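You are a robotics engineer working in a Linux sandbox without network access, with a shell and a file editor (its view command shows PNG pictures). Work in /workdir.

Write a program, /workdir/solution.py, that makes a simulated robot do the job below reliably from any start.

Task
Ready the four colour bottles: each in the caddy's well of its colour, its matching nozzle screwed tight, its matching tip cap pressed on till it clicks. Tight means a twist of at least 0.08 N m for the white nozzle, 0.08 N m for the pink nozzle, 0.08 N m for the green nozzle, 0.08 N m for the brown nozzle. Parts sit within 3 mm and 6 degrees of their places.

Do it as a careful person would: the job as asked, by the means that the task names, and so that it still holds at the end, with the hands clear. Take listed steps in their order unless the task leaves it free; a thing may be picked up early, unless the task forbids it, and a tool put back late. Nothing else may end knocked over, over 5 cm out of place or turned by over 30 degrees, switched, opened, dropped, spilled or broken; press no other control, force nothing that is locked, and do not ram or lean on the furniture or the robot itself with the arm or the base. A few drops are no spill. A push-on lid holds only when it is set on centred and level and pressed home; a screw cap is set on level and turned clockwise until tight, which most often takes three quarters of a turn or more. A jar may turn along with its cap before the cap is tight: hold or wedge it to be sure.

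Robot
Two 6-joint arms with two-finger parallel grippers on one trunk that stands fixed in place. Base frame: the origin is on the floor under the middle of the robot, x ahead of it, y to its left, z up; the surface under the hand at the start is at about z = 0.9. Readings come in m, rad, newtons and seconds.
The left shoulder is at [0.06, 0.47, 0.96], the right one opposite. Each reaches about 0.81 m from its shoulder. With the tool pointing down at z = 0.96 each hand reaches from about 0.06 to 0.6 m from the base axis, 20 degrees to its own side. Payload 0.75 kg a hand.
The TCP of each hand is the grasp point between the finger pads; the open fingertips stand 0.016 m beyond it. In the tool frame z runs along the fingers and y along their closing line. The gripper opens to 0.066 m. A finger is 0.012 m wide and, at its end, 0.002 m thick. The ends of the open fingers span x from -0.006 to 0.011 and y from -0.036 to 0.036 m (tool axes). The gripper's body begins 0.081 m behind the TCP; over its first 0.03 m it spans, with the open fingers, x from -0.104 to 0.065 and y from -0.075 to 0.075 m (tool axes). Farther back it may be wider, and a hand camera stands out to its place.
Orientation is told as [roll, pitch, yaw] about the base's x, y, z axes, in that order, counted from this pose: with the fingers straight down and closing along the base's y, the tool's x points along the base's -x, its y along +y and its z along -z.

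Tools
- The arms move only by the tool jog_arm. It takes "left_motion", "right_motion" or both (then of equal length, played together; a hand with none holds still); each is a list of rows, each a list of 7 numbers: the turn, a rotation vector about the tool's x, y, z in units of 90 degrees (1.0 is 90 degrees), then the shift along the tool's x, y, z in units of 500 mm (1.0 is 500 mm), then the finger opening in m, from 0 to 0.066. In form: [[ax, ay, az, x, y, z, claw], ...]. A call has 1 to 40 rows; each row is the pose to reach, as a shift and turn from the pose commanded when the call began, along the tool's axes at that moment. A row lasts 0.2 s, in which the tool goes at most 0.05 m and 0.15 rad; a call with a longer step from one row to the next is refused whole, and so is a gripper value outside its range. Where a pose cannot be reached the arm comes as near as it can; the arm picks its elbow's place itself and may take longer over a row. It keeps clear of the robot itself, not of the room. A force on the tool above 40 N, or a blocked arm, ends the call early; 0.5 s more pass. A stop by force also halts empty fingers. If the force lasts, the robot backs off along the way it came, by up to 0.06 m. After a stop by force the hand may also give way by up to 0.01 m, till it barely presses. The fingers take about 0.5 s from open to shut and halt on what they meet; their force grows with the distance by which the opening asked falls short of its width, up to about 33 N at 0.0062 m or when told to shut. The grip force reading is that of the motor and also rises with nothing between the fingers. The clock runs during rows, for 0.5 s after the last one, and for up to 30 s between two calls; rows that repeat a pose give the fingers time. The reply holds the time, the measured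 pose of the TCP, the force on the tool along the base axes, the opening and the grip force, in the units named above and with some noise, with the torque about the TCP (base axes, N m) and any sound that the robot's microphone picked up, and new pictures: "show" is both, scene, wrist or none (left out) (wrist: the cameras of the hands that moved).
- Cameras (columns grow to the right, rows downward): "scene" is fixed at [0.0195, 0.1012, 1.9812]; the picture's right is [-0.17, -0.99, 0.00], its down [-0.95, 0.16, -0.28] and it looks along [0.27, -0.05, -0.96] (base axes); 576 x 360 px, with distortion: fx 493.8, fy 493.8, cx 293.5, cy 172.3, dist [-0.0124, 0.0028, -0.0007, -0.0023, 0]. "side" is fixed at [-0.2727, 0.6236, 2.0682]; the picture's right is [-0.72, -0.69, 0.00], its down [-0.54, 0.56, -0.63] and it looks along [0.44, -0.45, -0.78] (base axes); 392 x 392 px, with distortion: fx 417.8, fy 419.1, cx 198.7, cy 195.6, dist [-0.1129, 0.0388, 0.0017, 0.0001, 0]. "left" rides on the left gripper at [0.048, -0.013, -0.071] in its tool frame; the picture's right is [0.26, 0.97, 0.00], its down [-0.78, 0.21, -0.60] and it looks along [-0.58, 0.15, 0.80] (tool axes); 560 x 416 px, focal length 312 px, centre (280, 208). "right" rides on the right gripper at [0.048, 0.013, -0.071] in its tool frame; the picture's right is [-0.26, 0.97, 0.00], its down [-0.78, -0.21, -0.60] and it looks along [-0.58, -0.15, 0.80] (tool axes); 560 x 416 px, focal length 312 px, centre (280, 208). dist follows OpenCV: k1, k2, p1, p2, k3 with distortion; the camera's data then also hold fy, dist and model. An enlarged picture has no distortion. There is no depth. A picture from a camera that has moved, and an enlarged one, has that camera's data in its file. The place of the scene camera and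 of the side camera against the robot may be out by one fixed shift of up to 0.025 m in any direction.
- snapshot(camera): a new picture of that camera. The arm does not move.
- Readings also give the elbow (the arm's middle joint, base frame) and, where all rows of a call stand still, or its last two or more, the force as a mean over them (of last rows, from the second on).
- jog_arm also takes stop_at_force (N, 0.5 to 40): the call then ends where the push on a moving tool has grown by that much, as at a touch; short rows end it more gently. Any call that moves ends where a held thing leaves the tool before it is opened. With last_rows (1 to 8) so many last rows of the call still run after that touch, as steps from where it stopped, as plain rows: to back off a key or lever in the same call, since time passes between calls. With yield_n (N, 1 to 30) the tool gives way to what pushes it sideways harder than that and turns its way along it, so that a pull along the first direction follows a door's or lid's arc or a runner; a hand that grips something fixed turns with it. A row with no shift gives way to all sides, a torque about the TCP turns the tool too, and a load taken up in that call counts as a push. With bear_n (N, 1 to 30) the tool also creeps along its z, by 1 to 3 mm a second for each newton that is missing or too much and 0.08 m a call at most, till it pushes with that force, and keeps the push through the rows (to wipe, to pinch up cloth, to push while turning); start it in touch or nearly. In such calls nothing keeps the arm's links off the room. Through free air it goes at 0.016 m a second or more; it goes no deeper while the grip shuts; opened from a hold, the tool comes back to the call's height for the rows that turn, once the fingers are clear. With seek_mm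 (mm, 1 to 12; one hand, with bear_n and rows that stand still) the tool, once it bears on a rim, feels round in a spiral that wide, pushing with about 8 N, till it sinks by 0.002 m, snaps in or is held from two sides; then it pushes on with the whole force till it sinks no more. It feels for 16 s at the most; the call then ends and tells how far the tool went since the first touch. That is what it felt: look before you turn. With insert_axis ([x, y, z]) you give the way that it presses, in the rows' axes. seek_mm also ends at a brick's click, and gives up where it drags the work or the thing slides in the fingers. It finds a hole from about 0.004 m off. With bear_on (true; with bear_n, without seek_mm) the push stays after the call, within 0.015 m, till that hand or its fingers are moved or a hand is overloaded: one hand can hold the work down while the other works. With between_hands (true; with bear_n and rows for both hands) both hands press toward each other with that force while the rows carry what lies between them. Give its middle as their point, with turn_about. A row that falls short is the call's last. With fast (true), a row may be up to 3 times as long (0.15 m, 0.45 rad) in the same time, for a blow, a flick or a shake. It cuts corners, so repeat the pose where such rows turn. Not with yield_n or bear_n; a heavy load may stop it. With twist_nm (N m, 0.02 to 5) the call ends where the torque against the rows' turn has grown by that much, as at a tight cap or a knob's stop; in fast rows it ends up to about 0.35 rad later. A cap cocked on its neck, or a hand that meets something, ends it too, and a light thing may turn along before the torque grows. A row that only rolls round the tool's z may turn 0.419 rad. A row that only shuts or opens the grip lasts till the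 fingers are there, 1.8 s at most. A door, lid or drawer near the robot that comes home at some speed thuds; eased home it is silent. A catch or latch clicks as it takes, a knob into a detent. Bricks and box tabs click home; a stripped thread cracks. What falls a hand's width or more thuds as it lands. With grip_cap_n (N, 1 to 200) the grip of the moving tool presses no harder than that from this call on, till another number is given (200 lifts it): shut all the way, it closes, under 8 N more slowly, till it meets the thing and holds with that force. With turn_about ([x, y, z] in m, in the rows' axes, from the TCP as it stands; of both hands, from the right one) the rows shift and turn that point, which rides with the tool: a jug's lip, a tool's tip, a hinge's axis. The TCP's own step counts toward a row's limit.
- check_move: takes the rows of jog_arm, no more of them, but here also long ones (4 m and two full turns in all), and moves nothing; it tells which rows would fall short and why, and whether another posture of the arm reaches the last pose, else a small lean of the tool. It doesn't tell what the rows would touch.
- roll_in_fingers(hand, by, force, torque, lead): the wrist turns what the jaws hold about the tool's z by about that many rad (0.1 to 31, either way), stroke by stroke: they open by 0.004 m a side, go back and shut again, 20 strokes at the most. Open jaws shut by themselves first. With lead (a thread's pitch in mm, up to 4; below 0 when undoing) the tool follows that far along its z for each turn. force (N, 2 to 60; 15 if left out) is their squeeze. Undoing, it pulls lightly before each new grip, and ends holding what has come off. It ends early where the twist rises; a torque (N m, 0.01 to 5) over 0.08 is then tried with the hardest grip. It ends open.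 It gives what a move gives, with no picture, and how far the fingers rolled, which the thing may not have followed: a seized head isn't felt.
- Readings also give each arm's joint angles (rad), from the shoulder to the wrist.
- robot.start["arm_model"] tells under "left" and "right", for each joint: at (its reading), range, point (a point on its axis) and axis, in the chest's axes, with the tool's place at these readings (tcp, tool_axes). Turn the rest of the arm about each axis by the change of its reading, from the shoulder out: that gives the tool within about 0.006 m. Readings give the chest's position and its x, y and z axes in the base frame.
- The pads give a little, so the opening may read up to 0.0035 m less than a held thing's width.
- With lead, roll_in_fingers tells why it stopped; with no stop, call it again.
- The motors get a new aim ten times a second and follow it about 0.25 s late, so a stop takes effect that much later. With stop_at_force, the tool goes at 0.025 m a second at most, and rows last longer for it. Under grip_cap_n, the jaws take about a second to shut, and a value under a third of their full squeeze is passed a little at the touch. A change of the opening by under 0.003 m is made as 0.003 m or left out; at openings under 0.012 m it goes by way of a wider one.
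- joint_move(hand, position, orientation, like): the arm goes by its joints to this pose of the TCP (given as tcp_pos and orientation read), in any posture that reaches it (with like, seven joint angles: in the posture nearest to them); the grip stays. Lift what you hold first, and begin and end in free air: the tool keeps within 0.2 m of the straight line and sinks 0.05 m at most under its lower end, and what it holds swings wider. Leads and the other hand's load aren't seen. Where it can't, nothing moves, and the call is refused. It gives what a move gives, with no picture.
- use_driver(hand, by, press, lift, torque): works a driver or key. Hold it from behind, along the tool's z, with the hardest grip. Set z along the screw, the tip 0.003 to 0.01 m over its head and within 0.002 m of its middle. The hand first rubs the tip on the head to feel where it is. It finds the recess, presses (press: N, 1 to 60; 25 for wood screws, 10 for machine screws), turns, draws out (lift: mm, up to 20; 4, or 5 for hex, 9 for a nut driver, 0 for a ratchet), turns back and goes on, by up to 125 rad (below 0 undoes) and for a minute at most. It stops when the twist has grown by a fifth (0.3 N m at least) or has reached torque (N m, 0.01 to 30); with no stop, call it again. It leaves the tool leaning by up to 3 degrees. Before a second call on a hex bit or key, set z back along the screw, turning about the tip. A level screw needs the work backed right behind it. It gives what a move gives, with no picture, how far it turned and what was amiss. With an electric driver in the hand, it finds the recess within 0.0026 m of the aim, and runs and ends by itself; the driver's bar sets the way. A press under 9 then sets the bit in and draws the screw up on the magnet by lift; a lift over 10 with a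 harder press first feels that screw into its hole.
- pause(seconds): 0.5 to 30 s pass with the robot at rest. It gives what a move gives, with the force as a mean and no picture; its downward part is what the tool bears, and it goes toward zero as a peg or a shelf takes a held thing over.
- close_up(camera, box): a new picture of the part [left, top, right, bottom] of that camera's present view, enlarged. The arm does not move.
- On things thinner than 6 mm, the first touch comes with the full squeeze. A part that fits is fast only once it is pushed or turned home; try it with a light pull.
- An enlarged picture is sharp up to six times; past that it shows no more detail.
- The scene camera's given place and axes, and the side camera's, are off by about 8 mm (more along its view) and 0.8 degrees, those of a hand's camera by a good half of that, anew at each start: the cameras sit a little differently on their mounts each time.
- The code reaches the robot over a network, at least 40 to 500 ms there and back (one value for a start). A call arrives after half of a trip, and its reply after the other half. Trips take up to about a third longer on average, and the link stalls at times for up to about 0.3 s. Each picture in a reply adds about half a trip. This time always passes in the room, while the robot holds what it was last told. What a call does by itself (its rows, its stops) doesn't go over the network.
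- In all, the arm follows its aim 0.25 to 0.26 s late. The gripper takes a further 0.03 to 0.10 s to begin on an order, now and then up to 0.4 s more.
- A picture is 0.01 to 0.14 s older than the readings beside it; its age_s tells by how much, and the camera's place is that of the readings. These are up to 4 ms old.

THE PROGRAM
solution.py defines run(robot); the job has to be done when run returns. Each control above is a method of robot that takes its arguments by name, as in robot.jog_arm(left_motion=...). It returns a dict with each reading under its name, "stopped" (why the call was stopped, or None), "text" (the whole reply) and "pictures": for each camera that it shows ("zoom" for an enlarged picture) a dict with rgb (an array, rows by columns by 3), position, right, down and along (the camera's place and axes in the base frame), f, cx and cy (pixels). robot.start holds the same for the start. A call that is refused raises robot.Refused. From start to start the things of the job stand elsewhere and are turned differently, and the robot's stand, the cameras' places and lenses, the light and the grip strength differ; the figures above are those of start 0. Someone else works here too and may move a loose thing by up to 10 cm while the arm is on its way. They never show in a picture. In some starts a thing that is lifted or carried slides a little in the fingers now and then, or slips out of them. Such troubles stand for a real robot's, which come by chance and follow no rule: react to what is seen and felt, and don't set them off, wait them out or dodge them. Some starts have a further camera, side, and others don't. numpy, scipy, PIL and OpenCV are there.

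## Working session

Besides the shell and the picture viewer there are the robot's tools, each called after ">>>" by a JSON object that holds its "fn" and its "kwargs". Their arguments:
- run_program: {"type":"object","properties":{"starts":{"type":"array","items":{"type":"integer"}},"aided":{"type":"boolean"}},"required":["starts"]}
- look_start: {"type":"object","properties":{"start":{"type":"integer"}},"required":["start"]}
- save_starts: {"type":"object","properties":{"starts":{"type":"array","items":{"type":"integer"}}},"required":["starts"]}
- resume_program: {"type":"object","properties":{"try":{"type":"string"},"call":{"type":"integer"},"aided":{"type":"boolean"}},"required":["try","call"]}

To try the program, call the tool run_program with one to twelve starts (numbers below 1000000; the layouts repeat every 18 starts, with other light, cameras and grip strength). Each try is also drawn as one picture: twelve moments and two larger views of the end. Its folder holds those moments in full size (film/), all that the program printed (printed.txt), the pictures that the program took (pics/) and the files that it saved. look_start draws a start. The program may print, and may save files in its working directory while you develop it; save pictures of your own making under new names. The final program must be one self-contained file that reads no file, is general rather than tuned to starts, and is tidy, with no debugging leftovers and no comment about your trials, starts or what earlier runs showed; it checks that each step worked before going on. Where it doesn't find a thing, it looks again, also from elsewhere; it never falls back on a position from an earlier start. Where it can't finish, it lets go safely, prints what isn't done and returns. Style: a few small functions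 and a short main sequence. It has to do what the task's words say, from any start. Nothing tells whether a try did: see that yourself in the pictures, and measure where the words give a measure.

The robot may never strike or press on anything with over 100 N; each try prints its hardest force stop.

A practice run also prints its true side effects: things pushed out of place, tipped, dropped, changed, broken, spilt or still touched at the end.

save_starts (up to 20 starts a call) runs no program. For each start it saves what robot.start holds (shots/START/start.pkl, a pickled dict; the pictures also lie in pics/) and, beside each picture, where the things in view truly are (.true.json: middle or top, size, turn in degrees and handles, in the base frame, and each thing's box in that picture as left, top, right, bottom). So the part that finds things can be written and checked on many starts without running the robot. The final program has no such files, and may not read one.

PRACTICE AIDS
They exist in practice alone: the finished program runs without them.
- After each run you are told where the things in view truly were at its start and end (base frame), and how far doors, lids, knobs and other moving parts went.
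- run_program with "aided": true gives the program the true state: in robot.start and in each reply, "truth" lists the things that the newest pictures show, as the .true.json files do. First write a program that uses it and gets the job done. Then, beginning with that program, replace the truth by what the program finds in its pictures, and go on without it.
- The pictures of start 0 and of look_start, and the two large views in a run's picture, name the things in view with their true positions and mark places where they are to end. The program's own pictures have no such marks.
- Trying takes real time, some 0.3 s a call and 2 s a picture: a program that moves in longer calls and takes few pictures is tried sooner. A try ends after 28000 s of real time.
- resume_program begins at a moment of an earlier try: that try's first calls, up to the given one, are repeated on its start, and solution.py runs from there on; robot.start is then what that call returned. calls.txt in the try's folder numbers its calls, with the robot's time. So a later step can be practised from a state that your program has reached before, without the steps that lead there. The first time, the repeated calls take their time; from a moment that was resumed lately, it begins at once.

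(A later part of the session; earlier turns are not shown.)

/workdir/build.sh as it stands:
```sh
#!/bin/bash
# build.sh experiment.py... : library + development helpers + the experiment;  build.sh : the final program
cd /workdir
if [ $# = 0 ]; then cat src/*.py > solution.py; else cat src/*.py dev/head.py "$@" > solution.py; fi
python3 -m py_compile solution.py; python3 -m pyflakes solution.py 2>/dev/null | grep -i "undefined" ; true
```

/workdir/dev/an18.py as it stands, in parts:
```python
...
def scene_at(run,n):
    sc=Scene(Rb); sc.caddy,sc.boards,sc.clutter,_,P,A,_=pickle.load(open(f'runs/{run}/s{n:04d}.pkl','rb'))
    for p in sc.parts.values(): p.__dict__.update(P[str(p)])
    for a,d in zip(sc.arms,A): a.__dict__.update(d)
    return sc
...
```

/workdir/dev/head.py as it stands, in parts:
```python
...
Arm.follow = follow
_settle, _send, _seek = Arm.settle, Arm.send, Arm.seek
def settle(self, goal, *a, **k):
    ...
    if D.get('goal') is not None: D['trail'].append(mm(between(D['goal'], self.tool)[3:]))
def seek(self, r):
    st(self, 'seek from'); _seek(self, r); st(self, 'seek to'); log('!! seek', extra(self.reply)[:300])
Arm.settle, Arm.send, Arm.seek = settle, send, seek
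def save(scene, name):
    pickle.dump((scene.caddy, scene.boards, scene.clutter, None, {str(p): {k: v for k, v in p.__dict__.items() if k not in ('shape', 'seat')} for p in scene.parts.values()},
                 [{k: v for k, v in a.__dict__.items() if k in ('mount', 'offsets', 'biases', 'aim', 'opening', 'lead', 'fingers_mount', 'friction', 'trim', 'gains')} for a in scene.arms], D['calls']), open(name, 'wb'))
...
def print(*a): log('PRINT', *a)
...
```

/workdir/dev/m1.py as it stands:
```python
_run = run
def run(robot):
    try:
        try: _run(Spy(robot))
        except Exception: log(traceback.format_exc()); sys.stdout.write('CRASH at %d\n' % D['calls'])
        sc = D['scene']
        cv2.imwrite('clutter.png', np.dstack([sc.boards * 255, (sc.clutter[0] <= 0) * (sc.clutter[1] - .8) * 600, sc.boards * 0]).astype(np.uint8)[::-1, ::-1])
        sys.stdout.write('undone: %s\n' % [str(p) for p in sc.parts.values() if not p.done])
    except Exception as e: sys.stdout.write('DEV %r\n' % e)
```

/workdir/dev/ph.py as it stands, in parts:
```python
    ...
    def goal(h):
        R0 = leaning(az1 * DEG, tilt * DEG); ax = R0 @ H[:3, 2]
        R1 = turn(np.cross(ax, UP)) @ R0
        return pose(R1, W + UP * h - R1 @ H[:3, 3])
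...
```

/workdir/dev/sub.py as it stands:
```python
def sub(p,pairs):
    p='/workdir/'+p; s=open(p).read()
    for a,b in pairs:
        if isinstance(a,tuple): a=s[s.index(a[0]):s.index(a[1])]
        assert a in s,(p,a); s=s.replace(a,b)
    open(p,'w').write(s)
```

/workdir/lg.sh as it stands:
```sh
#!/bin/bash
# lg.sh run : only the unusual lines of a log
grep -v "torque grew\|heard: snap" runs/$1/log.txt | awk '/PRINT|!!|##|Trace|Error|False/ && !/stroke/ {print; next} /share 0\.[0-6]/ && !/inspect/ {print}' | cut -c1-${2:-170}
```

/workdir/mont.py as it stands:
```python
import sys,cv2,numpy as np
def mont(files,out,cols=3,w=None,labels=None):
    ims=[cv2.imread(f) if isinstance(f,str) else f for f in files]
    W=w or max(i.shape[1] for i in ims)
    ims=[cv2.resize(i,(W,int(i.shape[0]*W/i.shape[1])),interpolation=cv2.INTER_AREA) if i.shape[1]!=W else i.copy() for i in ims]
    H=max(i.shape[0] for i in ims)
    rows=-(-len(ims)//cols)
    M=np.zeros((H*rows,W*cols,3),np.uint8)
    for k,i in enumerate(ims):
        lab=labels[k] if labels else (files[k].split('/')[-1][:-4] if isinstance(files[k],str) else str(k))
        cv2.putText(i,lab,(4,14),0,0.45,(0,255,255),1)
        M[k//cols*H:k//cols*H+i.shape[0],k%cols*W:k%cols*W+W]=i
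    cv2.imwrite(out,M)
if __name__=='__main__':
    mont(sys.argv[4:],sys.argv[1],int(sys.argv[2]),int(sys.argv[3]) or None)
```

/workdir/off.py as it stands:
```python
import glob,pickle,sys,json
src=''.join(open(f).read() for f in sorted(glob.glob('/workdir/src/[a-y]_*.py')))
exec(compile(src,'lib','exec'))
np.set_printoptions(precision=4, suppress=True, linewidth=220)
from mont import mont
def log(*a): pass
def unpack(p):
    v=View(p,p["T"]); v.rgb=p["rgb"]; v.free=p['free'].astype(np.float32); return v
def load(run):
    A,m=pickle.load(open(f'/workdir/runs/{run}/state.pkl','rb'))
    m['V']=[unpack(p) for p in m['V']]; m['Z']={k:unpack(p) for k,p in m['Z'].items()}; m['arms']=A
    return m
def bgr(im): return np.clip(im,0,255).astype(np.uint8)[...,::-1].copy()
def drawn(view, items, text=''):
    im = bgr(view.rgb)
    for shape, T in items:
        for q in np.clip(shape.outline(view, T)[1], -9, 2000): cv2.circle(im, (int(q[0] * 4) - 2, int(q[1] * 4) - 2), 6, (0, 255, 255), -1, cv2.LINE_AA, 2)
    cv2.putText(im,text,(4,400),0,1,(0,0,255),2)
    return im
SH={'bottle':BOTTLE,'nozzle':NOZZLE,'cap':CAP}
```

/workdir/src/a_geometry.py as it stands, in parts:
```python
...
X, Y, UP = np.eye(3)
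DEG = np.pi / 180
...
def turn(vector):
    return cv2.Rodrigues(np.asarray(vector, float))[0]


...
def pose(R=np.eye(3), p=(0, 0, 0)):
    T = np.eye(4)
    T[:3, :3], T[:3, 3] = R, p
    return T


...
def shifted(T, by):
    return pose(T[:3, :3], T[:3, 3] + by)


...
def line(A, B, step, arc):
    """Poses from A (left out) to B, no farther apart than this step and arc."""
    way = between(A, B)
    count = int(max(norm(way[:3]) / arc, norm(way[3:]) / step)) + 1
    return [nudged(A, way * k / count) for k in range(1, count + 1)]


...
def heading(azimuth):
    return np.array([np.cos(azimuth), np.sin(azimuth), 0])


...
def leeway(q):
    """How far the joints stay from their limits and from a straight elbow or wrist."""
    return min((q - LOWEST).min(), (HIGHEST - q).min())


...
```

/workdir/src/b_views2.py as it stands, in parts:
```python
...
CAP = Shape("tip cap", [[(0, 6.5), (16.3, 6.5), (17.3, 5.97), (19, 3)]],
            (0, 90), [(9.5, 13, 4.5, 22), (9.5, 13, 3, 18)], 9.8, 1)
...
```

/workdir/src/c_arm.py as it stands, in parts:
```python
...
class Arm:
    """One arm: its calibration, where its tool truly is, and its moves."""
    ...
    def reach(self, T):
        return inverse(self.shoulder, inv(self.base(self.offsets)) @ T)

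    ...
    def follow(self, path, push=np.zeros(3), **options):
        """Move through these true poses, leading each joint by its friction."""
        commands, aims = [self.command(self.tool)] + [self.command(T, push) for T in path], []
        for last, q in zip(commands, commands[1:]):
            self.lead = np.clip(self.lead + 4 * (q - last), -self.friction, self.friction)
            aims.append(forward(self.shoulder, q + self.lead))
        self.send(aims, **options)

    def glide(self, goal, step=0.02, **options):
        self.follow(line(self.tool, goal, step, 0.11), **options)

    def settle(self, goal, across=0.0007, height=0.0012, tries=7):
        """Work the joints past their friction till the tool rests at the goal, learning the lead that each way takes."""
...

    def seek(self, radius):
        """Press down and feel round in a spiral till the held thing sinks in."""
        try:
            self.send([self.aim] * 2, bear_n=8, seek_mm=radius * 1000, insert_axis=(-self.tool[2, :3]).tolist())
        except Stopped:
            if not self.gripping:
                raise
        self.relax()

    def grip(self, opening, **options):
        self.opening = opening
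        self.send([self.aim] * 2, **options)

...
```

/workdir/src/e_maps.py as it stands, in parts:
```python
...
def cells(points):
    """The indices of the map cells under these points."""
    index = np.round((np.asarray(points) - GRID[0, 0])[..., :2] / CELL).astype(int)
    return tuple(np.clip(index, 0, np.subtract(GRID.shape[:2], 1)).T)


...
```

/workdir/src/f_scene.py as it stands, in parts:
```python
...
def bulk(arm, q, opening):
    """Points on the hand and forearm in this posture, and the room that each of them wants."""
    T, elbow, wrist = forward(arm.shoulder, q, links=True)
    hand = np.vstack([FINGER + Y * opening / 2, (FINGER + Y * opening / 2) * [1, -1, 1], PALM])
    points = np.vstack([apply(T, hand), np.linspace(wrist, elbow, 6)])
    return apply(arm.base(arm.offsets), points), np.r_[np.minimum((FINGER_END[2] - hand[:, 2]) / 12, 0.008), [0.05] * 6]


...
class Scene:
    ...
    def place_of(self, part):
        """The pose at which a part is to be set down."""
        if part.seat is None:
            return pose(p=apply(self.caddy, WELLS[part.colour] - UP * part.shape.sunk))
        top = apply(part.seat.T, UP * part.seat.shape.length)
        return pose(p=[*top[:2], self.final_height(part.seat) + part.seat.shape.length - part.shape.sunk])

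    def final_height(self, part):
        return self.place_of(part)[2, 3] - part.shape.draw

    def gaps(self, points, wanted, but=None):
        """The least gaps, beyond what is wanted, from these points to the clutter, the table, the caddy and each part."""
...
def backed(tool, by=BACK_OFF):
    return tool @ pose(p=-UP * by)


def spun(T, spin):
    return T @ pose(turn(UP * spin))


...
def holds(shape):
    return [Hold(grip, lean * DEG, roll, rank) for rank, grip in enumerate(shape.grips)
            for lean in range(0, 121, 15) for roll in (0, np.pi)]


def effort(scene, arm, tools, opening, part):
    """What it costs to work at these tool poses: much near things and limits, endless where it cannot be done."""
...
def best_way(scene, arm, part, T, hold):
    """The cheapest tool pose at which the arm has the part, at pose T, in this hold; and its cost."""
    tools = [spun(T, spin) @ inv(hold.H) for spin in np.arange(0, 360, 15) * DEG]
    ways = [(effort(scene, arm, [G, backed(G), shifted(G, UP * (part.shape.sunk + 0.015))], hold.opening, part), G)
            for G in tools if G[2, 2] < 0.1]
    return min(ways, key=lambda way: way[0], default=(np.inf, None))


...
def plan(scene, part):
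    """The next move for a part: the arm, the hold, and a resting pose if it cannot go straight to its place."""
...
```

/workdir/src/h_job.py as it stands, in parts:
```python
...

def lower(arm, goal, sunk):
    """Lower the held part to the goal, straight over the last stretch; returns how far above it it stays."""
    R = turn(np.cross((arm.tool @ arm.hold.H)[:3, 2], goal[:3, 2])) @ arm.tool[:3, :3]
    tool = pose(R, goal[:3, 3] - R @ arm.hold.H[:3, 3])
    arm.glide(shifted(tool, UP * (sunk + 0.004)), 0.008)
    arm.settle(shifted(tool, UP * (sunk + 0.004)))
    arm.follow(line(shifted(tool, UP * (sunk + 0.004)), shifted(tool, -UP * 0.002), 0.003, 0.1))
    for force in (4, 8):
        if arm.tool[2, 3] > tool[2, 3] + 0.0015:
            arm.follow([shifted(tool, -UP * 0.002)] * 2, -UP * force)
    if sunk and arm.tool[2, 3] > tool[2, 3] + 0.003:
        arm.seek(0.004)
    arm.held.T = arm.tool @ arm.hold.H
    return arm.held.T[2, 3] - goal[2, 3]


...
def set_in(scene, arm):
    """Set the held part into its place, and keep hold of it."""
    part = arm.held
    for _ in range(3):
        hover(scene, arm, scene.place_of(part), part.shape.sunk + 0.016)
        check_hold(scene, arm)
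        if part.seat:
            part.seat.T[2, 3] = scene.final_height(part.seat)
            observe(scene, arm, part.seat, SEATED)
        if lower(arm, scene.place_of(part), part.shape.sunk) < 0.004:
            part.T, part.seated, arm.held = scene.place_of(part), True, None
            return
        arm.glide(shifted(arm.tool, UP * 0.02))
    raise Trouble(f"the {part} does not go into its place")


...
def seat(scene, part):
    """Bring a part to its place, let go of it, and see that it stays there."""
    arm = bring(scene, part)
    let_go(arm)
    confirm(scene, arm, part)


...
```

```bash
cd /workdir && ls runs/037_start8 | head -80 | tr '\n' ' '; python3 mont.py v/m.png 3 500 runs/037_start8/d0623* runs/037_start8/d0635* runs/037_start8/d0724* runs/037_start8/d0752* runs/037_start8/d0789* runs/037_start8/d0654*; cat dev/an18.py
```

```text
calls.txt d0505_observe_white_nozzle.jpg d0515_hold_white_nozzle.jpg d0519_hold_white_nozzle.jpg d0520_observe_white_bottle.jpg d0532_observe_white_nozzle.jpg d0537_observe_white_nozzle.jpg d0602_observe_white_nozzle.jpg d0606_observe_brown_tip_cap.jpg d0618_hold_brown_tip_cap.jpg d0622_hold_brown_tip_cap.jpg d0623_observe_brown_nozzle.jpg d0634_hold_brown_tip_cap.jpg d0635_observe_brown_nozzle.jpg d0654_observe_green_tip_cap.jpg d0663_observe_green_tip_cap.jpg d0666_inspect_tip_cap_white.jpg d0703_inspect_tip_cap_green.jpg d0705_observe_green_tip_cap.jpg d0718_hold_green_tip_cap.jpg d0723_hold_green_tip_cap.jpg d0724_observe_green_nozzle.jpg d0739_observe_pink_tip_cap.jpg d0747_hold_pink_tip_cap.jpg d0751_hold_pink_tip_cap.jpg d0752_observe_pink_nozzle.jpg d0770_observe_white_tip_cap.jpg d0784_hold_white_tip_cap.jpg d0788_hold_white_tip_cap.jpg d0789_observe_white_nozzle.jpg f0505.pkl f0515.pkl f0519.pkl f0520.pkl f0532.pkl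 f0537.pkl f0602.pkl f0606.pkl f0618.pkl f0622.pkl f0623.pkl f0634.pkl f0635.pkl f0654.pkl f0663.pkl f0666.pkl f0703.pkl f0705.pkl f0718.pkl f0723.pkl f0724.pkl f0739.pkl f0747.pkl f0751.pkl f0752.pkl f0770.pkl f0784.pkl f0788.pkl f0789.pkl film film.png log.txt pics printed.txt s0602.pkl s0650.pkl s0735.pkl s0766.pkl s0799.pkl s0802.pkl settle.txt solution.py import sys,warnings; sys.path.insert(0,'/workdir'); warnings.simplefilter('ignore')
from off import *
class Rb: Refused=KeyError; start=pickle.load(open('shots/8/start.pkl','rb'))
def scene_at(run,n):
    sc=Scene(Rb); sc.caddy,sc.boards,sc.clutter,_,P,A,_=pickle.load(open(f'runs/{run}/s{n:04d}.pkl','rb'))
    for p in sc.parts.values(): p.__dict__.update(P[str(p)])
    for a,d in zip(sc.arms,A): a.__dict__.update(d)
    return sc
def picture(sc,pts=()):
    im=np.dstack([sc.boards*255,(sc.clutter[0]==0)*(sc.clutter[1]-.8)*500,sc.boards*0]).astype(np.uint8)
    for P,c in pts:
        for i,j in np.array(cells(P)).T.reshape(-1,2): cv2.circle(im,(int(j),int(i)),1,c,-1)
    return im[::-1,::-1].copy()
if __name__=='__main__':
    sc=scene_at('035_start8',708); p=sc.parts[CAP,'green']; arm,h,rest=plan(sc,p); c,G=best_way(sc,arm,p,p.T,h); print(c,G)
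    P,w=bulk(arm,arm.reach(G),h.opening)
    ring=np.array([heading(a)*.03 for a in np.arange(0,6.3,.1)])+[.604,-.582,0]
    a=picture(sc,[(P[P[:,2]<1.1],(0,0,255)),(ring,(255,255,255))])
    sc=scene_at('035_start8',674); p=sc.parts[CAP,'brown']; arm,h,rest=plan(sc,p); c,G=best_way(sc,arm,p,p.T,h); print(c,G)
    P,w=bulk(arm,arm.reach(backed(G)),h.opening)
    b=picture(sc,[(P[P[:,2]<1.],(0,0,255)),(apply(sc.parts[CAP,'white'].T,CAP.points),(255,255,255))])
    cv2.imwrite('v/a.png',np.vstack([a,b]))
```

View /workdir/v/m.png

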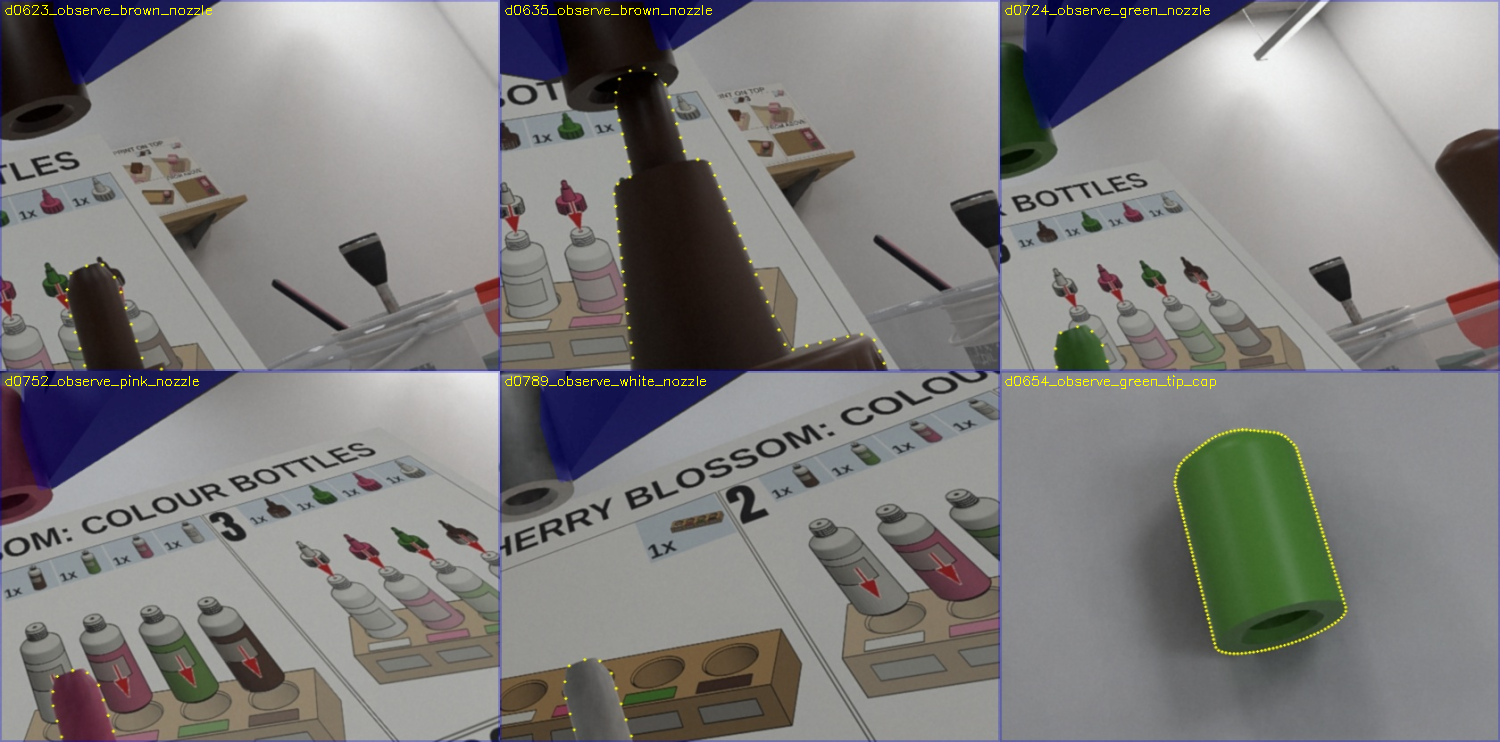

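```bash
cd /workdir && cat > dev/an19.py <<'E'
import sys; sys.path.insert(0,'/workdir/dev')
from an18 import *
sc=scene_at('037_start8',650); p=sc.parts[CAP,'green']; arm,h,rest=plan(sc,p); c,G=best_way(sc,arm,p,p.T,h); print(c,h.lean/DEG,h.opening,G)
P,w=bulk(arm,arm.reach(G),h.opening)
print(sc.gaps(P,w,p).round(3))
ring=np.array([heading(a)*.03 for a in np.arange(0,6.3,.1)])+[.604,-.588,0]
im=np.dstack([sc.boards*255,(sc.clutter[0]<=0)*(sc.clutter[1]-.8)*500,sc.boards*0]).astype(np.uint8)
for Q,c in [(P[P[:,2]<1.1],(0,0,255)),(ring,(255,255,255))]:
    for i,j in np.array(cells(Q)).T.reshape(-1,2): cv2.circle(im,(int(j),int(i)),1,c,-1)
cv2.imwrite('v/a.png',cv2.resize(im[::-1,::-1],None,fx=2,fy=2))
d=norm(P[:,:2]-[.604,-.588],axis=1); k=np.argsort(d)[:8]; print(np.c_[P[k],d[k],sc.clutter[0][cells(P[k])]].round(3))
E
cat off.py | head -20; python3 dev/an19.py; grep -n "^65[3-9]" runs/037_start8/calls.txt | cut -c1-200; ls runs/037_start8/film
```

```text
import glob,pickle,sys,json
src=''.join(open(f).read() for f in sorted(glob.glob('/workdir/src/[a-y]_*.py')))
exec(compile(src,'lib','exec'))
np.set_printoptions(precision=4, suppress=True, linewidth=220)
from mont import mont
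def log(*a): pass
def unpack(p):
    v=View(p,p["T"]); v.rgb=p["rgb"]; v.free=p['free'].astype(np.float32); return v
def load(run):
    A,m=pickle.load(open(f'/workdir/runs/{run}/state.pkl','rb'))
    m['V']=[unpack(p) for p in m['V']]; m['Z']={k:unpack(p) for k,p in m['Z'].items()}; m['arms']=A
    return m
def bgr(im): return np.clip(im,0,255).astype(np.uint8)[...,::-1].copy()
def drawn(view, items, text=''):
    im = bgr(view.rgb)
    for shape, T in items:
        for q in np.clip(shape.outline(view, T)[1], -9, 2000): cv2.circle(im, (int(q[0] * 4) - 2, int(q[1] * 4) - 2), 6, (0, 255, 255), -1, cv2.LINE_AA, 2)
    cv2.putText(im,text,(4,400),0,1,(0,0,255),2)
    return im
SH={'bottle':BOTTLE,'nozzle':NOZZLE,'cap':CAP}
32.24618409889707 90.0 0.022 [[ 0.3276  0.9448 -0.0069  0.513 ]
 [ 0.9447 -0.3277 -0.0153 -0.5603]
 [-0.0167 -0.0015 -0.9999  0.9157]
 [ 0.      0.      0.      1.    ]]
[-0.034 -0.001  0.261  1.     1.     1.     1.     1.     1.     1.     1.     1.     1.     1.   ]
[[ 0.587 -0.577  0.993  0.02  -0.025]
 [ 0.587 -0.577  1.02   0.021 -0.024]
 [ 0.581 -0.593  1.021  0.023 -0.026]
 [ 0.581 -0.593  0.994  0.023 -0.024]
 [ 0.592 -0.561  0.993  0.029 -0.016]
 [ 0.592 -0.561  1.02   0.03  -0.014]
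 [ 0.576 -0.609  1.021  0.035 -0.013]
 [ 0.576 -0.609  0.994  0.035 -0.013]]
653:653 1206.1 s jog_arm
654:654 1206.3 s close_up
655:655 1207.8 s jog_arm
656:656 1208.9 s jog_arm
657:657 1209.8 s jog_arm
658:658 1211.3 s jog_arm
659:659 1212.8 s jog_arm
00_907s.png
01_956s.png
02_1008s.png
03_1064s.png
04_1120s.png
05_1179s.png
06_1179s.png
07_1245s.png
08_1312s.png
09_1382s.png
10_1457s.png
11_1511s.png
```

View /workdir/v/a.png

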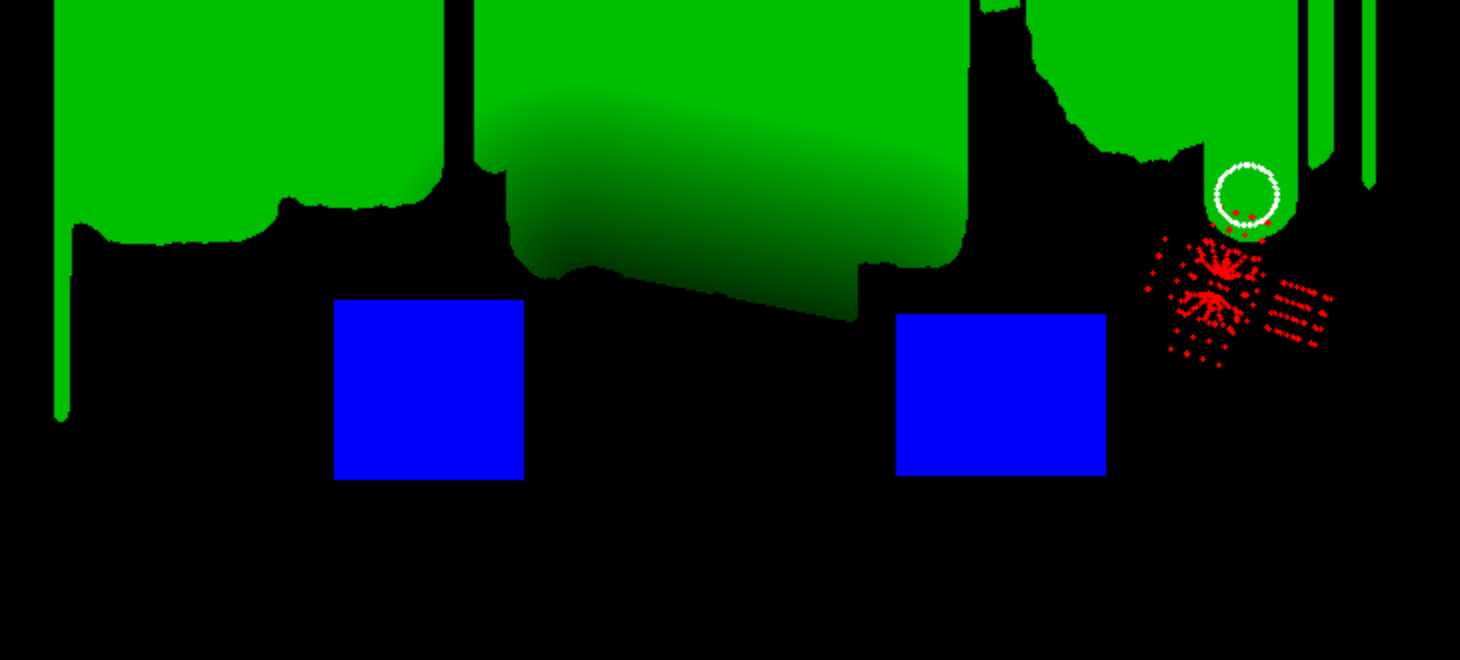

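```bash
cd /workdir && cat > dev/an19.py <<'E'
import sys; sys.path.insert(0,'/workdir/dev')
from an18 import *
sc=scene_at('037_start8',650); p=sc.parts[CAP,'green']; arm=sc.arms[0]
print(p.T)
for h in holds(CAP):
    for spin in np.arange(0,360,7.5)*DEG:
        G=spun(p.T,spin)@inv(h.H)
        if G[2,2]>.1: continue
        tools=[G,backed(G),shifted(G,UP*.025)]
        e=effort(sc,arm,tools,h.opening,p)
        if e<45:
            g=np.min([sc.gaps(*bulk(arm,arm.reach(T),h.opening),p) for T in tools[:2]],0)
            print('open %.0f lean %3.0f roll %d side-tilt %5.1f effort %5.1f hold %.1f'%(h.opening*1e3,h.lean/DEG,h.H[1,1]<0,np.arcsin(G[2,1])/DEG,e,h.cost),(g[:2]*1e3).round(1),'leeway %.2f'%leeway(arm.reach(G)), 'end %.1f'%best_way(sc,arm,p,sc.place_of(p),h)[0])
E
python3 dev/an19.py
```

```text
[[-0.0069  0.9448 -0.3276  0.517 ]
 [-0.0153 -0.3277 -0.9447 -0.5488]
 [-0.9999 -0.0015  0.0167  0.9037]
 [ 0.      0.      0.      1.    ]]
open 22 lean  90 roll 0 side-tilt  -0.1 effort  32.2 hold 0.8 [-33.6  -0.9] leeway 0.79 end 1.8
open 22 lean  90 roll 1 side-tilt   0.1 effort  32.5 hold 0.8 [-34.   -0.9] leeway 0.79 end 1.8
open 18 lean  60 roll 0 side-tilt  -0.1 effort  29.4 hold 3.0 [-22.2  -2.6] leeway 0.77 end 1.4
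open 18 lean  60 roll 1 side-tilt   0.1 effort  31.6 hold 3.0 [-25.4  -2.6] leeway 0.78 end 1.4
open 18 lean  75 roll 0 side-tilt  -0.1 effort  29.8 hold 3.2 [-34.   1.] leeway 0.80 end 1.5
open 18 lean  75 roll 1 side-tilt   0.1 effort  30.0 hold 3.2 [-34.2   1. ] leeway 0.81 end 1.6
open 18 lean  90 roll 0 side-tilt  -0.1 effort  29.5 hold 3.3 [-33.6   5.1] leeway 0.80 end 2.2
open 18 lean  90 roll 0 side-tilt   7.4 effort  23.0 hold 3.3 [-21.9  -0.6] leeway 0.88 end 2.2
open 18 lean  90 roll 0 side-tilt  -7.6 effort  41.7 hold 3.3 [-48.   -0.7] leeway 0.70 end 2.2
open 18 lean  90 roll 1 side-tilt   0.1 effort  29.8 hold 3.3 [-34.    5.1] leeway 0.79 end 2.4
open 18 lean  90 roll 1 side-tilt  -7.4 effort  22.4 hold 3.3 [-21.   -0.6] leeway 0.88 end 2.4
open 18 lean 105 roll 0 side-tilt  -0.1 effort  30.0 hold 3.4 [-34.2   0.5] leeway 0.75 end inf
open 18 lean 105 roll 1 side-tilt   0.1 effort  28.9 hold 3.4 [-32.6   0.5] leeway 0.75 end inf
open 18 lean 120 roll 0 side-tilt  -0.1 effort  31.6 hold 3.5 [-23.8  -2.9] leeway 0.68 end inf
open 18 lean 120 roll 1 side-tilt   0.1 effort  27.7 hold 3.5 [-18.3  -2.9] leeway 0.67 end inf
```

```bash
cd /workdir && cat dev/sub.py && python3 - <<'E'
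import sys; sys.path.insert(0,'dev')
from sub import sub
sub('src/c_arm.py',[(("    def seek(self, radius):","    def grip(self"),"")])
sub('src/h_job.py',[("""    if sunk and arm.tool[2, 3] > tool[2, 3] + 0.003:
        arm.seek(0.004)
""",""),
("""def lower(arm, goal, sunk):
    \"\"\"Lower the held part to the goal, straight over the last stretch; returns how far above it it stays.\"\"\"
    R = turn(np.cross((arm.tool @ arm.hold.H)[:3, 2], goal[:3, 2])) @ arm.tool[:3, :3]
    tool = pose(R, goal[:3, 3] - R @ arm.hold.H[:3, 3])
""","""def aligned(arm, goal):
    \"\"\"The nearest tool pose that has the held part at the goal, whatever its turn about its own axis.\"\"\"
    R = turn(np.cross((arm.tool @ arm.hold.H)[:3, 2], goal[:3, 2])) @ arm.tool[:3, :3]
    return pose(R, goal[:3, 3] - R @ arm.hold.H[:3, 3])


def lower(arm, goal, sunk):
    \"\"\"Lower the held part to the goal, straight over the last stretch; returns how far above it it stays.\"\"\"
    tool = aligned(arm, goal)
"""),
("""        if part.seat:
            part.seat.T[2, 3] = scene.final_height(part.seat)
""","""        if part.seat:
            arm.glide(shifted(aligned(arm, scene.place_of(part)), UP * (part.shape.sunk + 0.004)), 0.008)
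            part.T, part.seat.T[2, 3] = arm.tool @ arm.hold.H, scene.final_height(part.seat)
""")])
sub('dev/head.py',[("_settle, _send, _seek = Arm.settle, Arm.send, Arm.seek","_settle, _send = Arm.settle, Arm.send"),
(("def seek(self, r):","def save("),"Arm.settle, Arm.send = settle, send\n")])
E
grep -n "def grip" -B3 src/c_arm.py; grep -n "def save" -B3 dev/head.py | cut -c1-150
```

```text
def sub(p,pairs):
    p='/workdir/'+p; s=open(p).read()
    for a,b in pairs:
        if isinstance(a,tuple): a=s[s.index(a[0]):s.index(a[1])]
        assert a in s,(p,a); s=s.replace(a,b)
    open(p,'w').write(s)
60-        return self.joints + self.offsets[:6]
61-
62-    @property
63:    def gripping(self):
--
111-            self.lead = np.where(off, np.sign(error), side) * self.friction
112-            self.send([forward(self.shoulder, self.command(goal) + self.lead)])
113-
114:    def grip(self, opening, **options):
83-    _send(self, aims, **o)
84-    if D.get('goal') is not None: D['trail'].append(mm(between(D['goal'], self.tool)[3:]))
85-Arm.settle, Arm.send = settle, send
86:def save(scene, name):
```

```bash
cd /workdir && python3 - <<'E'
import sys; sys.path.insert(0,'dev')
from sub import sub
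sub('src/h_job.py',[(("def aligned(arm, goal):","    for force in (4, 8):"),'''def poise(arm, goal, height):
    """Bring the held part to rest at a height above the goal; returns the tool pose that would have it at the goal."""
    R = turn(np.cross((arm.tool @ arm.hold.H)[:3, 2], goal[:3, 2])) @ arm.tool[:3, :3]
    tool = pose(R, goal[:3, 3] - R @ arm.hold.H[:3, 3])
    arm.glide(shifted(tool, UP * height), 0.008)
    arm.settle(shifted(tool, UP * height))
    arm.held.T = arm.tool @ arm.hold.H
    return tool


def lower(arm, goal, sunk):
    """Lower the held part to the goal, straight over the last stretch; returns how far above it it stays."""
    tool = poise(arm, goal, sunk + 0.004)
    arm.follow(line(shifted(tool, UP * (sunk + 0.004)), shifted(tool, -UP * 0.002), 0.003, 0.1))
'''),
("""            arm.glide(shifted(aligned(arm, scene.place_of(part)), UP * (part.shape.sunk + 0.004)), 0.008)
            part.T, part.seat.T[2, 3] = arm.tool @ arm.hold.H, scene.final_height(part.seat)
""","""            poise(arm, scene.place_of(part), part.shape.sunk + 0.005)
            part.seat.T[2, 3] = scene.final_height(part.seat)
""")])
E
./build.sh dev/m1.py
```

```text
(no output)
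```

>>> {"fn": "run_program", "kwargs": {"starts": [13,9], "aided": true}}

```text
start 13: the program ran to its end; ended at 2411 s after 1325 calls; force stops 0; side effects: none; picture: runs/038_start13/film.png
truly, at the start (base frame, m): colour caddy middle [0.392, 0.061, 0.921], turned -114.0 degrees; white squeeze bottle middle [0.43, 0.286, 0.967], turned -140.0 degrees; pink squeeze bottle middle [0.355, 0.288, 0.967], turned -94.0 degrees; green squeeze bottle middle [0.359, 0.378, 0.967], turned -86.0 degrees; brown squeeze bottle middle [0.449, 0.374, 0.967], turned -78.0 degrees; white nozzle middle [0.411, -0.256, 0.923], turned 180.0 degrees; pink nozzle middle [0.558, -0.39, 0.915], turned 48.0 degrees; green nozzle middle [0.537, -0.263, 0.915], turned 120.0 degrees; brown nozzle middle [0.437, -0.21, 0.93], turned -90.0 degrees; white tip cap middle [0.374, -0.19, 0.914], turned -173.0 degrees; pink tip cap middle [0.479, -0.226, 0.914], turned -37.0 degrees; green tip cap middle [0.333, -0.279, 0.914], turned 5.0 degrees; brown tip cap middle [0.371, -0.239, 0.914], turned -25.0 degrees; nozzle board middle [0.405, -0.235, 0.907], turned -90.0 degrees; bottle board middle [0.402, 0.331, 0.904], turned -92.0 degrees; colour bottle leaflet middle [0.631, 0.029, 1.033], turned -90.0 degrees
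truly, at the end (base frame, m): colour caddy middle [0.392, 0.06, 0.921], turned -114.0 degrees; white squeeze bottle middle [0.44, 0.15, 0.971], turned 10.0 degrees; pink squeeze bottle middle [0.412, 0.088, 0.971], turned -110.0 degrees; green squeeze bottle middle [0.385, 0.026, 0.971], turned 102.0 degrees; brown squeeze bottle middle [0.358, -0.036, 0.971], turned 162.0 degrees; white nozzle middle [0.44, 0.15, 1.041], turned 173.0 degrees; pink nozzle middle [0.412, 0.088, 1.041], turned 55.0 degrees; green nozzle middle [0.385, 0.026, 1.041], turned -130.0 degrees; brown nozzle middle [0.358, -0.036, 1.041], turned -52.0 degrees; white tip cap middle [0.375, -0.191, 0.915], turned -83.0 degrees; pink tip cap middle [0.502, 0.091, 0.907], turned -68.0 degrees; green tip cap middle [0.385, 0.026, 1.062], turned 169.0 degrees; brown tip cap middle [0.358, -0.036, 1.062], turned -108.0 degrees; bottle board middle [0.402, 0.331, 0.904], turned -92.0 degrees; nozzle board middle [0.405, -0.235, 0.907], turned -90.0 degrees; digital scale tare button middle [0.594, 0.53, 0.919], slid to -0.0 (shut 0.0, open 0.002)
truly, parts that move: digital scale tare button slides from 0 (shut) to 2 (open) mm: -0 at the start, -0 to -0 on the way, -0 at the end
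undone: ['white tip cap', 'pink tip cap']

start 9: the program ran to its end; ended at 2078 s after 977 calls; force stops 0; side effects: none; picture: runs/038_start9/film.png
truly, at the start (base frame, m): colour caddy middle [0.371, -0.077, 0.921], turned -88.0 degrees; white squeeze bottle middle [0.4, 0.14, 0.967], turned -100.0 degrees; pink squeeze bottle middle [0.311, 0.156, 0.967], turned -54.0 degrees; green squeeze bottle middle [0.31, 0.23, 0.967], turned -84.0 degrees; brown squeeze bottle middle [0.4, 0.23, 0.967], turned -76.0 degrees; white nozzle middle [0.386, -0.406, 0.93], turned -92.0 degrees; pink nozzle middle [0.525, -0.375, 0.915], turned 102.0 degrees; green nozzle middle [0.476, -0.266, 0.911], turned 139.0 degrees; brown nozzle middle [0.38, -0.356, 0.93], turned -92.0 degrees; white tip cap middle [0.34, -0.393, 0.914], turned -31.0 degrees; pink tip cap middle [0.505, -0.452, 0.906], turned 140.0 degrees; green tip cap middle [0.454, -0.449, 0.906], turned -35.0 degrees; brown tip cap middle [0.326, -0.361, 0.914], turned 16.0 degrees; nozzle board middle [0.347, -0.379, 0.907], turned -92.0 degrees; digital scale tare button middle [0.544, 0.38, 0.919], slid to -0.0 (shut 0.0, open 0.002); bottle board middle [0.355, 0.185, 0.904], turned -90.0 degrees
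truly, at the end (base frame, m): colour caddy middle [0.371, -0.078, 0.921], turned -88.0 degrees; white squeeze bottle middle [0.374, 0.024, 0.971], turned -111.0 degrees; pink squeeze bottle middle [0.377, -0.044, 0.971], turned -5.0 degrees; green squeeze bottle middle [0.38, -0.113, 0.971], turned 27.0 degrees; brown squeeze bottle middle [0.383, -0.18, 0.971], turned -53.0 degrees; white nozzle middle [0.374, 0.024, 1.041], turned -5.0 degrees; pink nozzle middle [0.377, -0.044, 1.041], turned 86.0 degrees; green nozzle middle [0.38, -0.113, 1.041], turned 177.0 degrees; brown nozzle middle [0.383, -0.18, 1.041], turned 142.0 degrees; white tip cap middle [0.374, 0.024, 1.062], turned -164.0 degrees; pink tip cap middle [0.377, -0.044, 1.062], turned 168.0 degrees; green tip cap middle [0.38, -0.113, 1.062], turned -3.0 degrees; brown tip cap middle [0.383, -0.18, 1.062], turned -78.0 degrees; nozzle board middle [0.347, -0.379, 0.907], turned -92.0 degrees; nozzle cap middle [0.554, -0.632, 1.061], turned -70.0 degrees; digital scale tare button middle [0.544, 0.38, 0.919], slid to -0.0 (shut 0.0, open 0.002)
truly, parts that move: digital scale tare button slides from 0 (shut) to 2 (open) mm: -0 at the start, -0 to -0 on the way, -0 at the end
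undone: []
```

```bash
cd /workdir; for r in 038_start13 038_start9; do echo == $r; ./lg.sh $r 200; done; grep "plan\|saved" runs/038_start13/log.txt | cut -c1-120
```

```text
== 038_start13
 234   450  hold brown nozzle share 0.60 moved [ 3.5  6.3 -3.8] 1.5deg est-truth [ 8.3 11.9 -4. ] z1.0670 tilt 1/2
 249   466  !! jog_arm None heard: thud
 251   467  observe brown nozzle share 0.51 moved [-0.7 -1.   0.4] 5.4deg est-truth [  4.4  95.6 131.1] z0.9140 tilt 95/0
 253   471  observe brown nozzle share 0.42 moved [ 0.6  1.8 -1.1] 2.0deg est-truth [  4.4  95.6 131.1] z0.9140 tilt 95/0
 253   471  PRINT the brown nozzle does not sit in its place
 291   555  observe brown nozzle share 0.43 moved [-0.5  0.6 -0.2] 2.0deg est-truth [ 5.4  7.2 -3.2] z0.9140 tilt 95/113
 291   555  PRINT the brown nozzle is no longer where it was
 295   567  observe brown nozzle share 0.47 moved [-0.3 -0.2 -0.3] 2.3deg est-truth [ 5.2  7.4 -3.1] z0.9140 tilt 95/114
 295   567  PRINT the brown nozzle is no longer where it was
 300   580  observe brown nozzle share 0.58 moved [ 0.7  0.6 -0.2] 0.3deg est-truth [ 5.2  7.5 -3.1] z0.9140 tilt 95/114
 300   580  PRINT the brown nozzle is no longer where it was
 304   593  observe brown nozzle share 0.61 moved [-0.4  0.8 -0.3] 0.5deg est-truth [ 5.6  9.2 -3.4] z0.9140 tilt 95/114
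 313   602  hold brown nozzle share 0.62 moved [ 2.9 -5.4 -2.4] 31.4deg est-truth [ 5.5  8.8 -3.8] z0.9460 tilt 93/108
 407   774  observe green nozzle share 0.67 moved [-0.7  0.6 -0.3] 0.6deg est-truth [ 6.8 10.  -0.3] z0.9150 tilt 90/89
 430   806  observe green bottle share 0.23 moved [-1.7 -0.2 -0. ] 0.1deg est-truth [1.4 7.1 0.5] z0.9710 tilt 0/0
 514   970  PRINT the green nozzle is not tight yet
 570  1067  observe pink nozzle share 0.35 moved [ 0.9  0.7 -1.4] 1.7deg est-truth [14.  3.  4.] z0.9190 tilt 114/90
 570  1067  PRINT the pink nozzle is no longer where it was
 603  1122  observe pink nozzle share 0.44 moved [ 0.5  0.2 -1.2] 2.2deg est-truth [14.  8.  4.] z0.9190 tilt 114/90
 603  1122  PRINT the pink nozzle is no longer where it was
 666  1244  observe pink nozzle share 0.41 moved [ 2.5 -0.4 -3.8] 3.2deg est-truth [12. 11.  4.] z0.9190 tilt 114/90
 666  1244  PRINT the pink nozzle is no longer where it was
 789  1431  PRINT the pink nozzle does not go into its place
1059  1894  PRINT the brown tip cap does not go into its place
1098  1951  observe brown nozzle share 0.64 moved [-0.3 -1.3  0.1] 0.3deg est-truth [ 3.5  0.8 -0.3] z1.0410 tilt 0/0
1113  1966  observe brown nozzle share 0.68 moved [ 0.5 -1.2 -0. ] 0.2deg est-truth [ 3.  -0.4 -0.4] z1.0410 tilt 0/1
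1221  2111  PRINT the pink tip cap does not go into its place
1282  2197  pressed False right p [ 413.7   98.2 1050. ] F [-1.5  1.5  3.8] M [-0.12  0.37 -0.07] w 12.1
1284  2199  !! jog_arm None heard: thud
1286  2201  observe pink tip cap share 0.43 moved [2.6 0.5 0.2] 0.1deg est-truth [-88.8   4.7 155.7] z0.9070 tilt 90/0
1289  2213  PRINT the right arm did not get to [ 0.27 -0.47  1.17]
1290  2216  PRINT the right arm did not get to [ 0.27 -0.47  1.17]
1291  2221  PRINT the right arm did not get to [ 0.27 -0.47  1.17]
1292  2224  PRINT the right arm did not get to [ 0.27 -0.47  1.17]
1292  2224  == saved ready_cap pink tip cap False
1294  2258  PRINT the right arm did not get to [ 0.35  -0.189  0.962]
1298  2291  PRINT the right arm did not get to [ 0.35  -0.189  0.962]
1302  2325  PRINT the right arm did not get to [ 0.35  -0.189  0.962]
1306  2357  PRINT the right arm did not get to [ 0.35  -0.189  0.962]
1310  2389  PRINT the right arm did not get to [ 0.35  -0.189  0.962]
1310  2389  == saved ready_cap white tip cap False
1313  2395  PRINT the right arm did not get to [ 0.27 -0.47  1.17]
1316  2400  PRINT the right arm did not get to [ 0.27 -0.47  1.17]
1319  2404  PRINT the right arm did not get to [ 0.27 -0.47  1.17]
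1322  2408  PRINT the right arm did not get to [ 0.27 -0.47  1.17]
1325  2411  PRINT the right arm did not get to [ 0.27 -0.47  1.17]
1325  2411  == saved park  False
1325  2411  PRINT Not done: white tip cap, pink tip cap
== 038_start9
 218   495  observe brown nozzle share 0.00 moved [0. 0. 0.] 0.0deg est-truth [-16.9 -39.    0.5] z0.9300 tilt 0/0
 218   495  PRINT the brown nozzle is no longer where it was
 360   830  observe green nozzle share 0.24 moved [-2.6  4.  -5.6] 2.1deg est-truth [2. 3. 4.] z0.9190 tilt 114/90
 360   830  PRINT the green nozzle is no longer where it was
 506  1148  observe pink nozzle share 0.67 moved [ 2.7  1.  -0.2] 0.2deg est-truth [4.  6.2 0.9] z1.0450 tilt 0/4
 883  1922  ## MOVED white bottle [0.375, 0.024, 0.971] -> [0.374, 0.024, 0.979] tilt 1
 883  1922  ## MOVED white nozzle [0.375, 0.024, 1.041] -> [0.373, 0.023, 1.048] tilt 1
 884  1924  ## MOVED white bottle [0.374, 0.024, 0.979] -> [0.374, 0.024, 0.971] tilt 0
 884  1924  ## MOVED white nozzle [0.373, 0.023, 1.048] -> [0.374, 0.024, 1.041] tilt 0
 923  1973  PRINT the white tip cap does not go into its place
 977  2078  PRINT All four bottles are ready.
  49   123  == saved g  True
 116   267  == saved take_stock  True
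 116   267  plan brown bottle left lean 30 roll 0 None
 143   311  == saved ready_bottle brown bottle True
 143   311  plan green bottle left lean 30 roll 0 None
 171   354  == saved ready_bottle green bottle True
 171   354  plan pink bottle left lean 15 roll 0 None
 198   391  == saved ready_bottle pink bottle True
 198   391  plan white bottle left lean 15 roll 0 None
 218   420  == saved ready_bottle white bottle True
 218   420  plan brown nozzle right lean 15 roll 0 None
 289   548  plan brown nozzle right lean 75 roll 1 None
 293   560  plan brown nozzle right lean 75 roll 1 None
 297   572  plan brown nozzle right lean 75 roll 1 None
 302   585  plan brown nozzle right lean 75 roll 1 None
 404   764  == saved ready_nozzle brown nozzle True
 404   764  plan green nozzle right lean 90 roll 0 None
 539  1006  == saved ready_nozzle green nozzle True
 539  1006  plan pink nozzle right lean 75 roll 0 [-1.     0.     0.     0.462 -0.16   0.923]
 568  1061  plan pink nozzle right lean 45 roll 0 None
 572  1070  plan pink nozzle right lean 60 roll 1 [-1.     0.     0.     0.462 -0.16   0.923]
 600  1113  plan pink nozzle right lean 45 roll 0 None
 639  1199  plan pink nozzle right lean 75 roll 0 [-1.     0.     0.     0.462 -0.16   0.923]
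 664  1238  plan pink nozzle right lean 45 roll 0 None
 702  1320  plan pink nozzle right lean 75 roll 0 [-1.     0.     0.     0.462 -0.16   0.923]
 726  1358  plan pink nozzle right lean 45 roll 0 None
 804  1458  plan pink nozzle right lean 45 roll 0 None
 887  1598  == saved ready_nozzle pink nozzle True
 887  1598  plan white nozzle right lean 45 roll 0 [0.   0.   1.   0.34 0.16 0.9 ]
 918  1655  plan white nozzle left lean 15 roll 1 None
1009  1826  == saved ready_nozzle white nozzle True
1009  1826  plan brown tip cap right lean 90 roll 0 None
1071  1915  plan brown tip cap right lean 90 roll 0 None
1125  1981  == saved ready_cap brown tip cap True
1125  1981  plan green tip cap right lean 90 roll 1 None
1152  2024  == saved ready_cap green tip cap True
1152  2024  plan pink tip cap right lean 60 roll 1 None
1238  2139  plan pink tip cap right lean 75 roll 1 None
1292  2224  == saved ready_cap pink tip cap False
1292  2224  plan white tip cap right lean 120 roll 1 [0.707 0.707 0.    0.333 0.133 0.906]
1294  2258  plan white tip cap right lean 120 roll 1 [0.707 0.707 0.    0.333 0.133 0.906]
1298  2291  plan white tip cap right lean 120 roll 1 [0.707 0.707 0.    0.333 0.133 0.906]
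1302  2325  plan white tip cap right lean 120 roll 1 [0.707 0.707 0.    0.333 0.133 0.906]
1306  2357  plan white tip cap right lean 120 roll 1 [0.707 0.707 0.    0.333 0.133 0.906]
1310  2389  == saved ready_cap white tip cap False
1325  2411  == saved park  False
```

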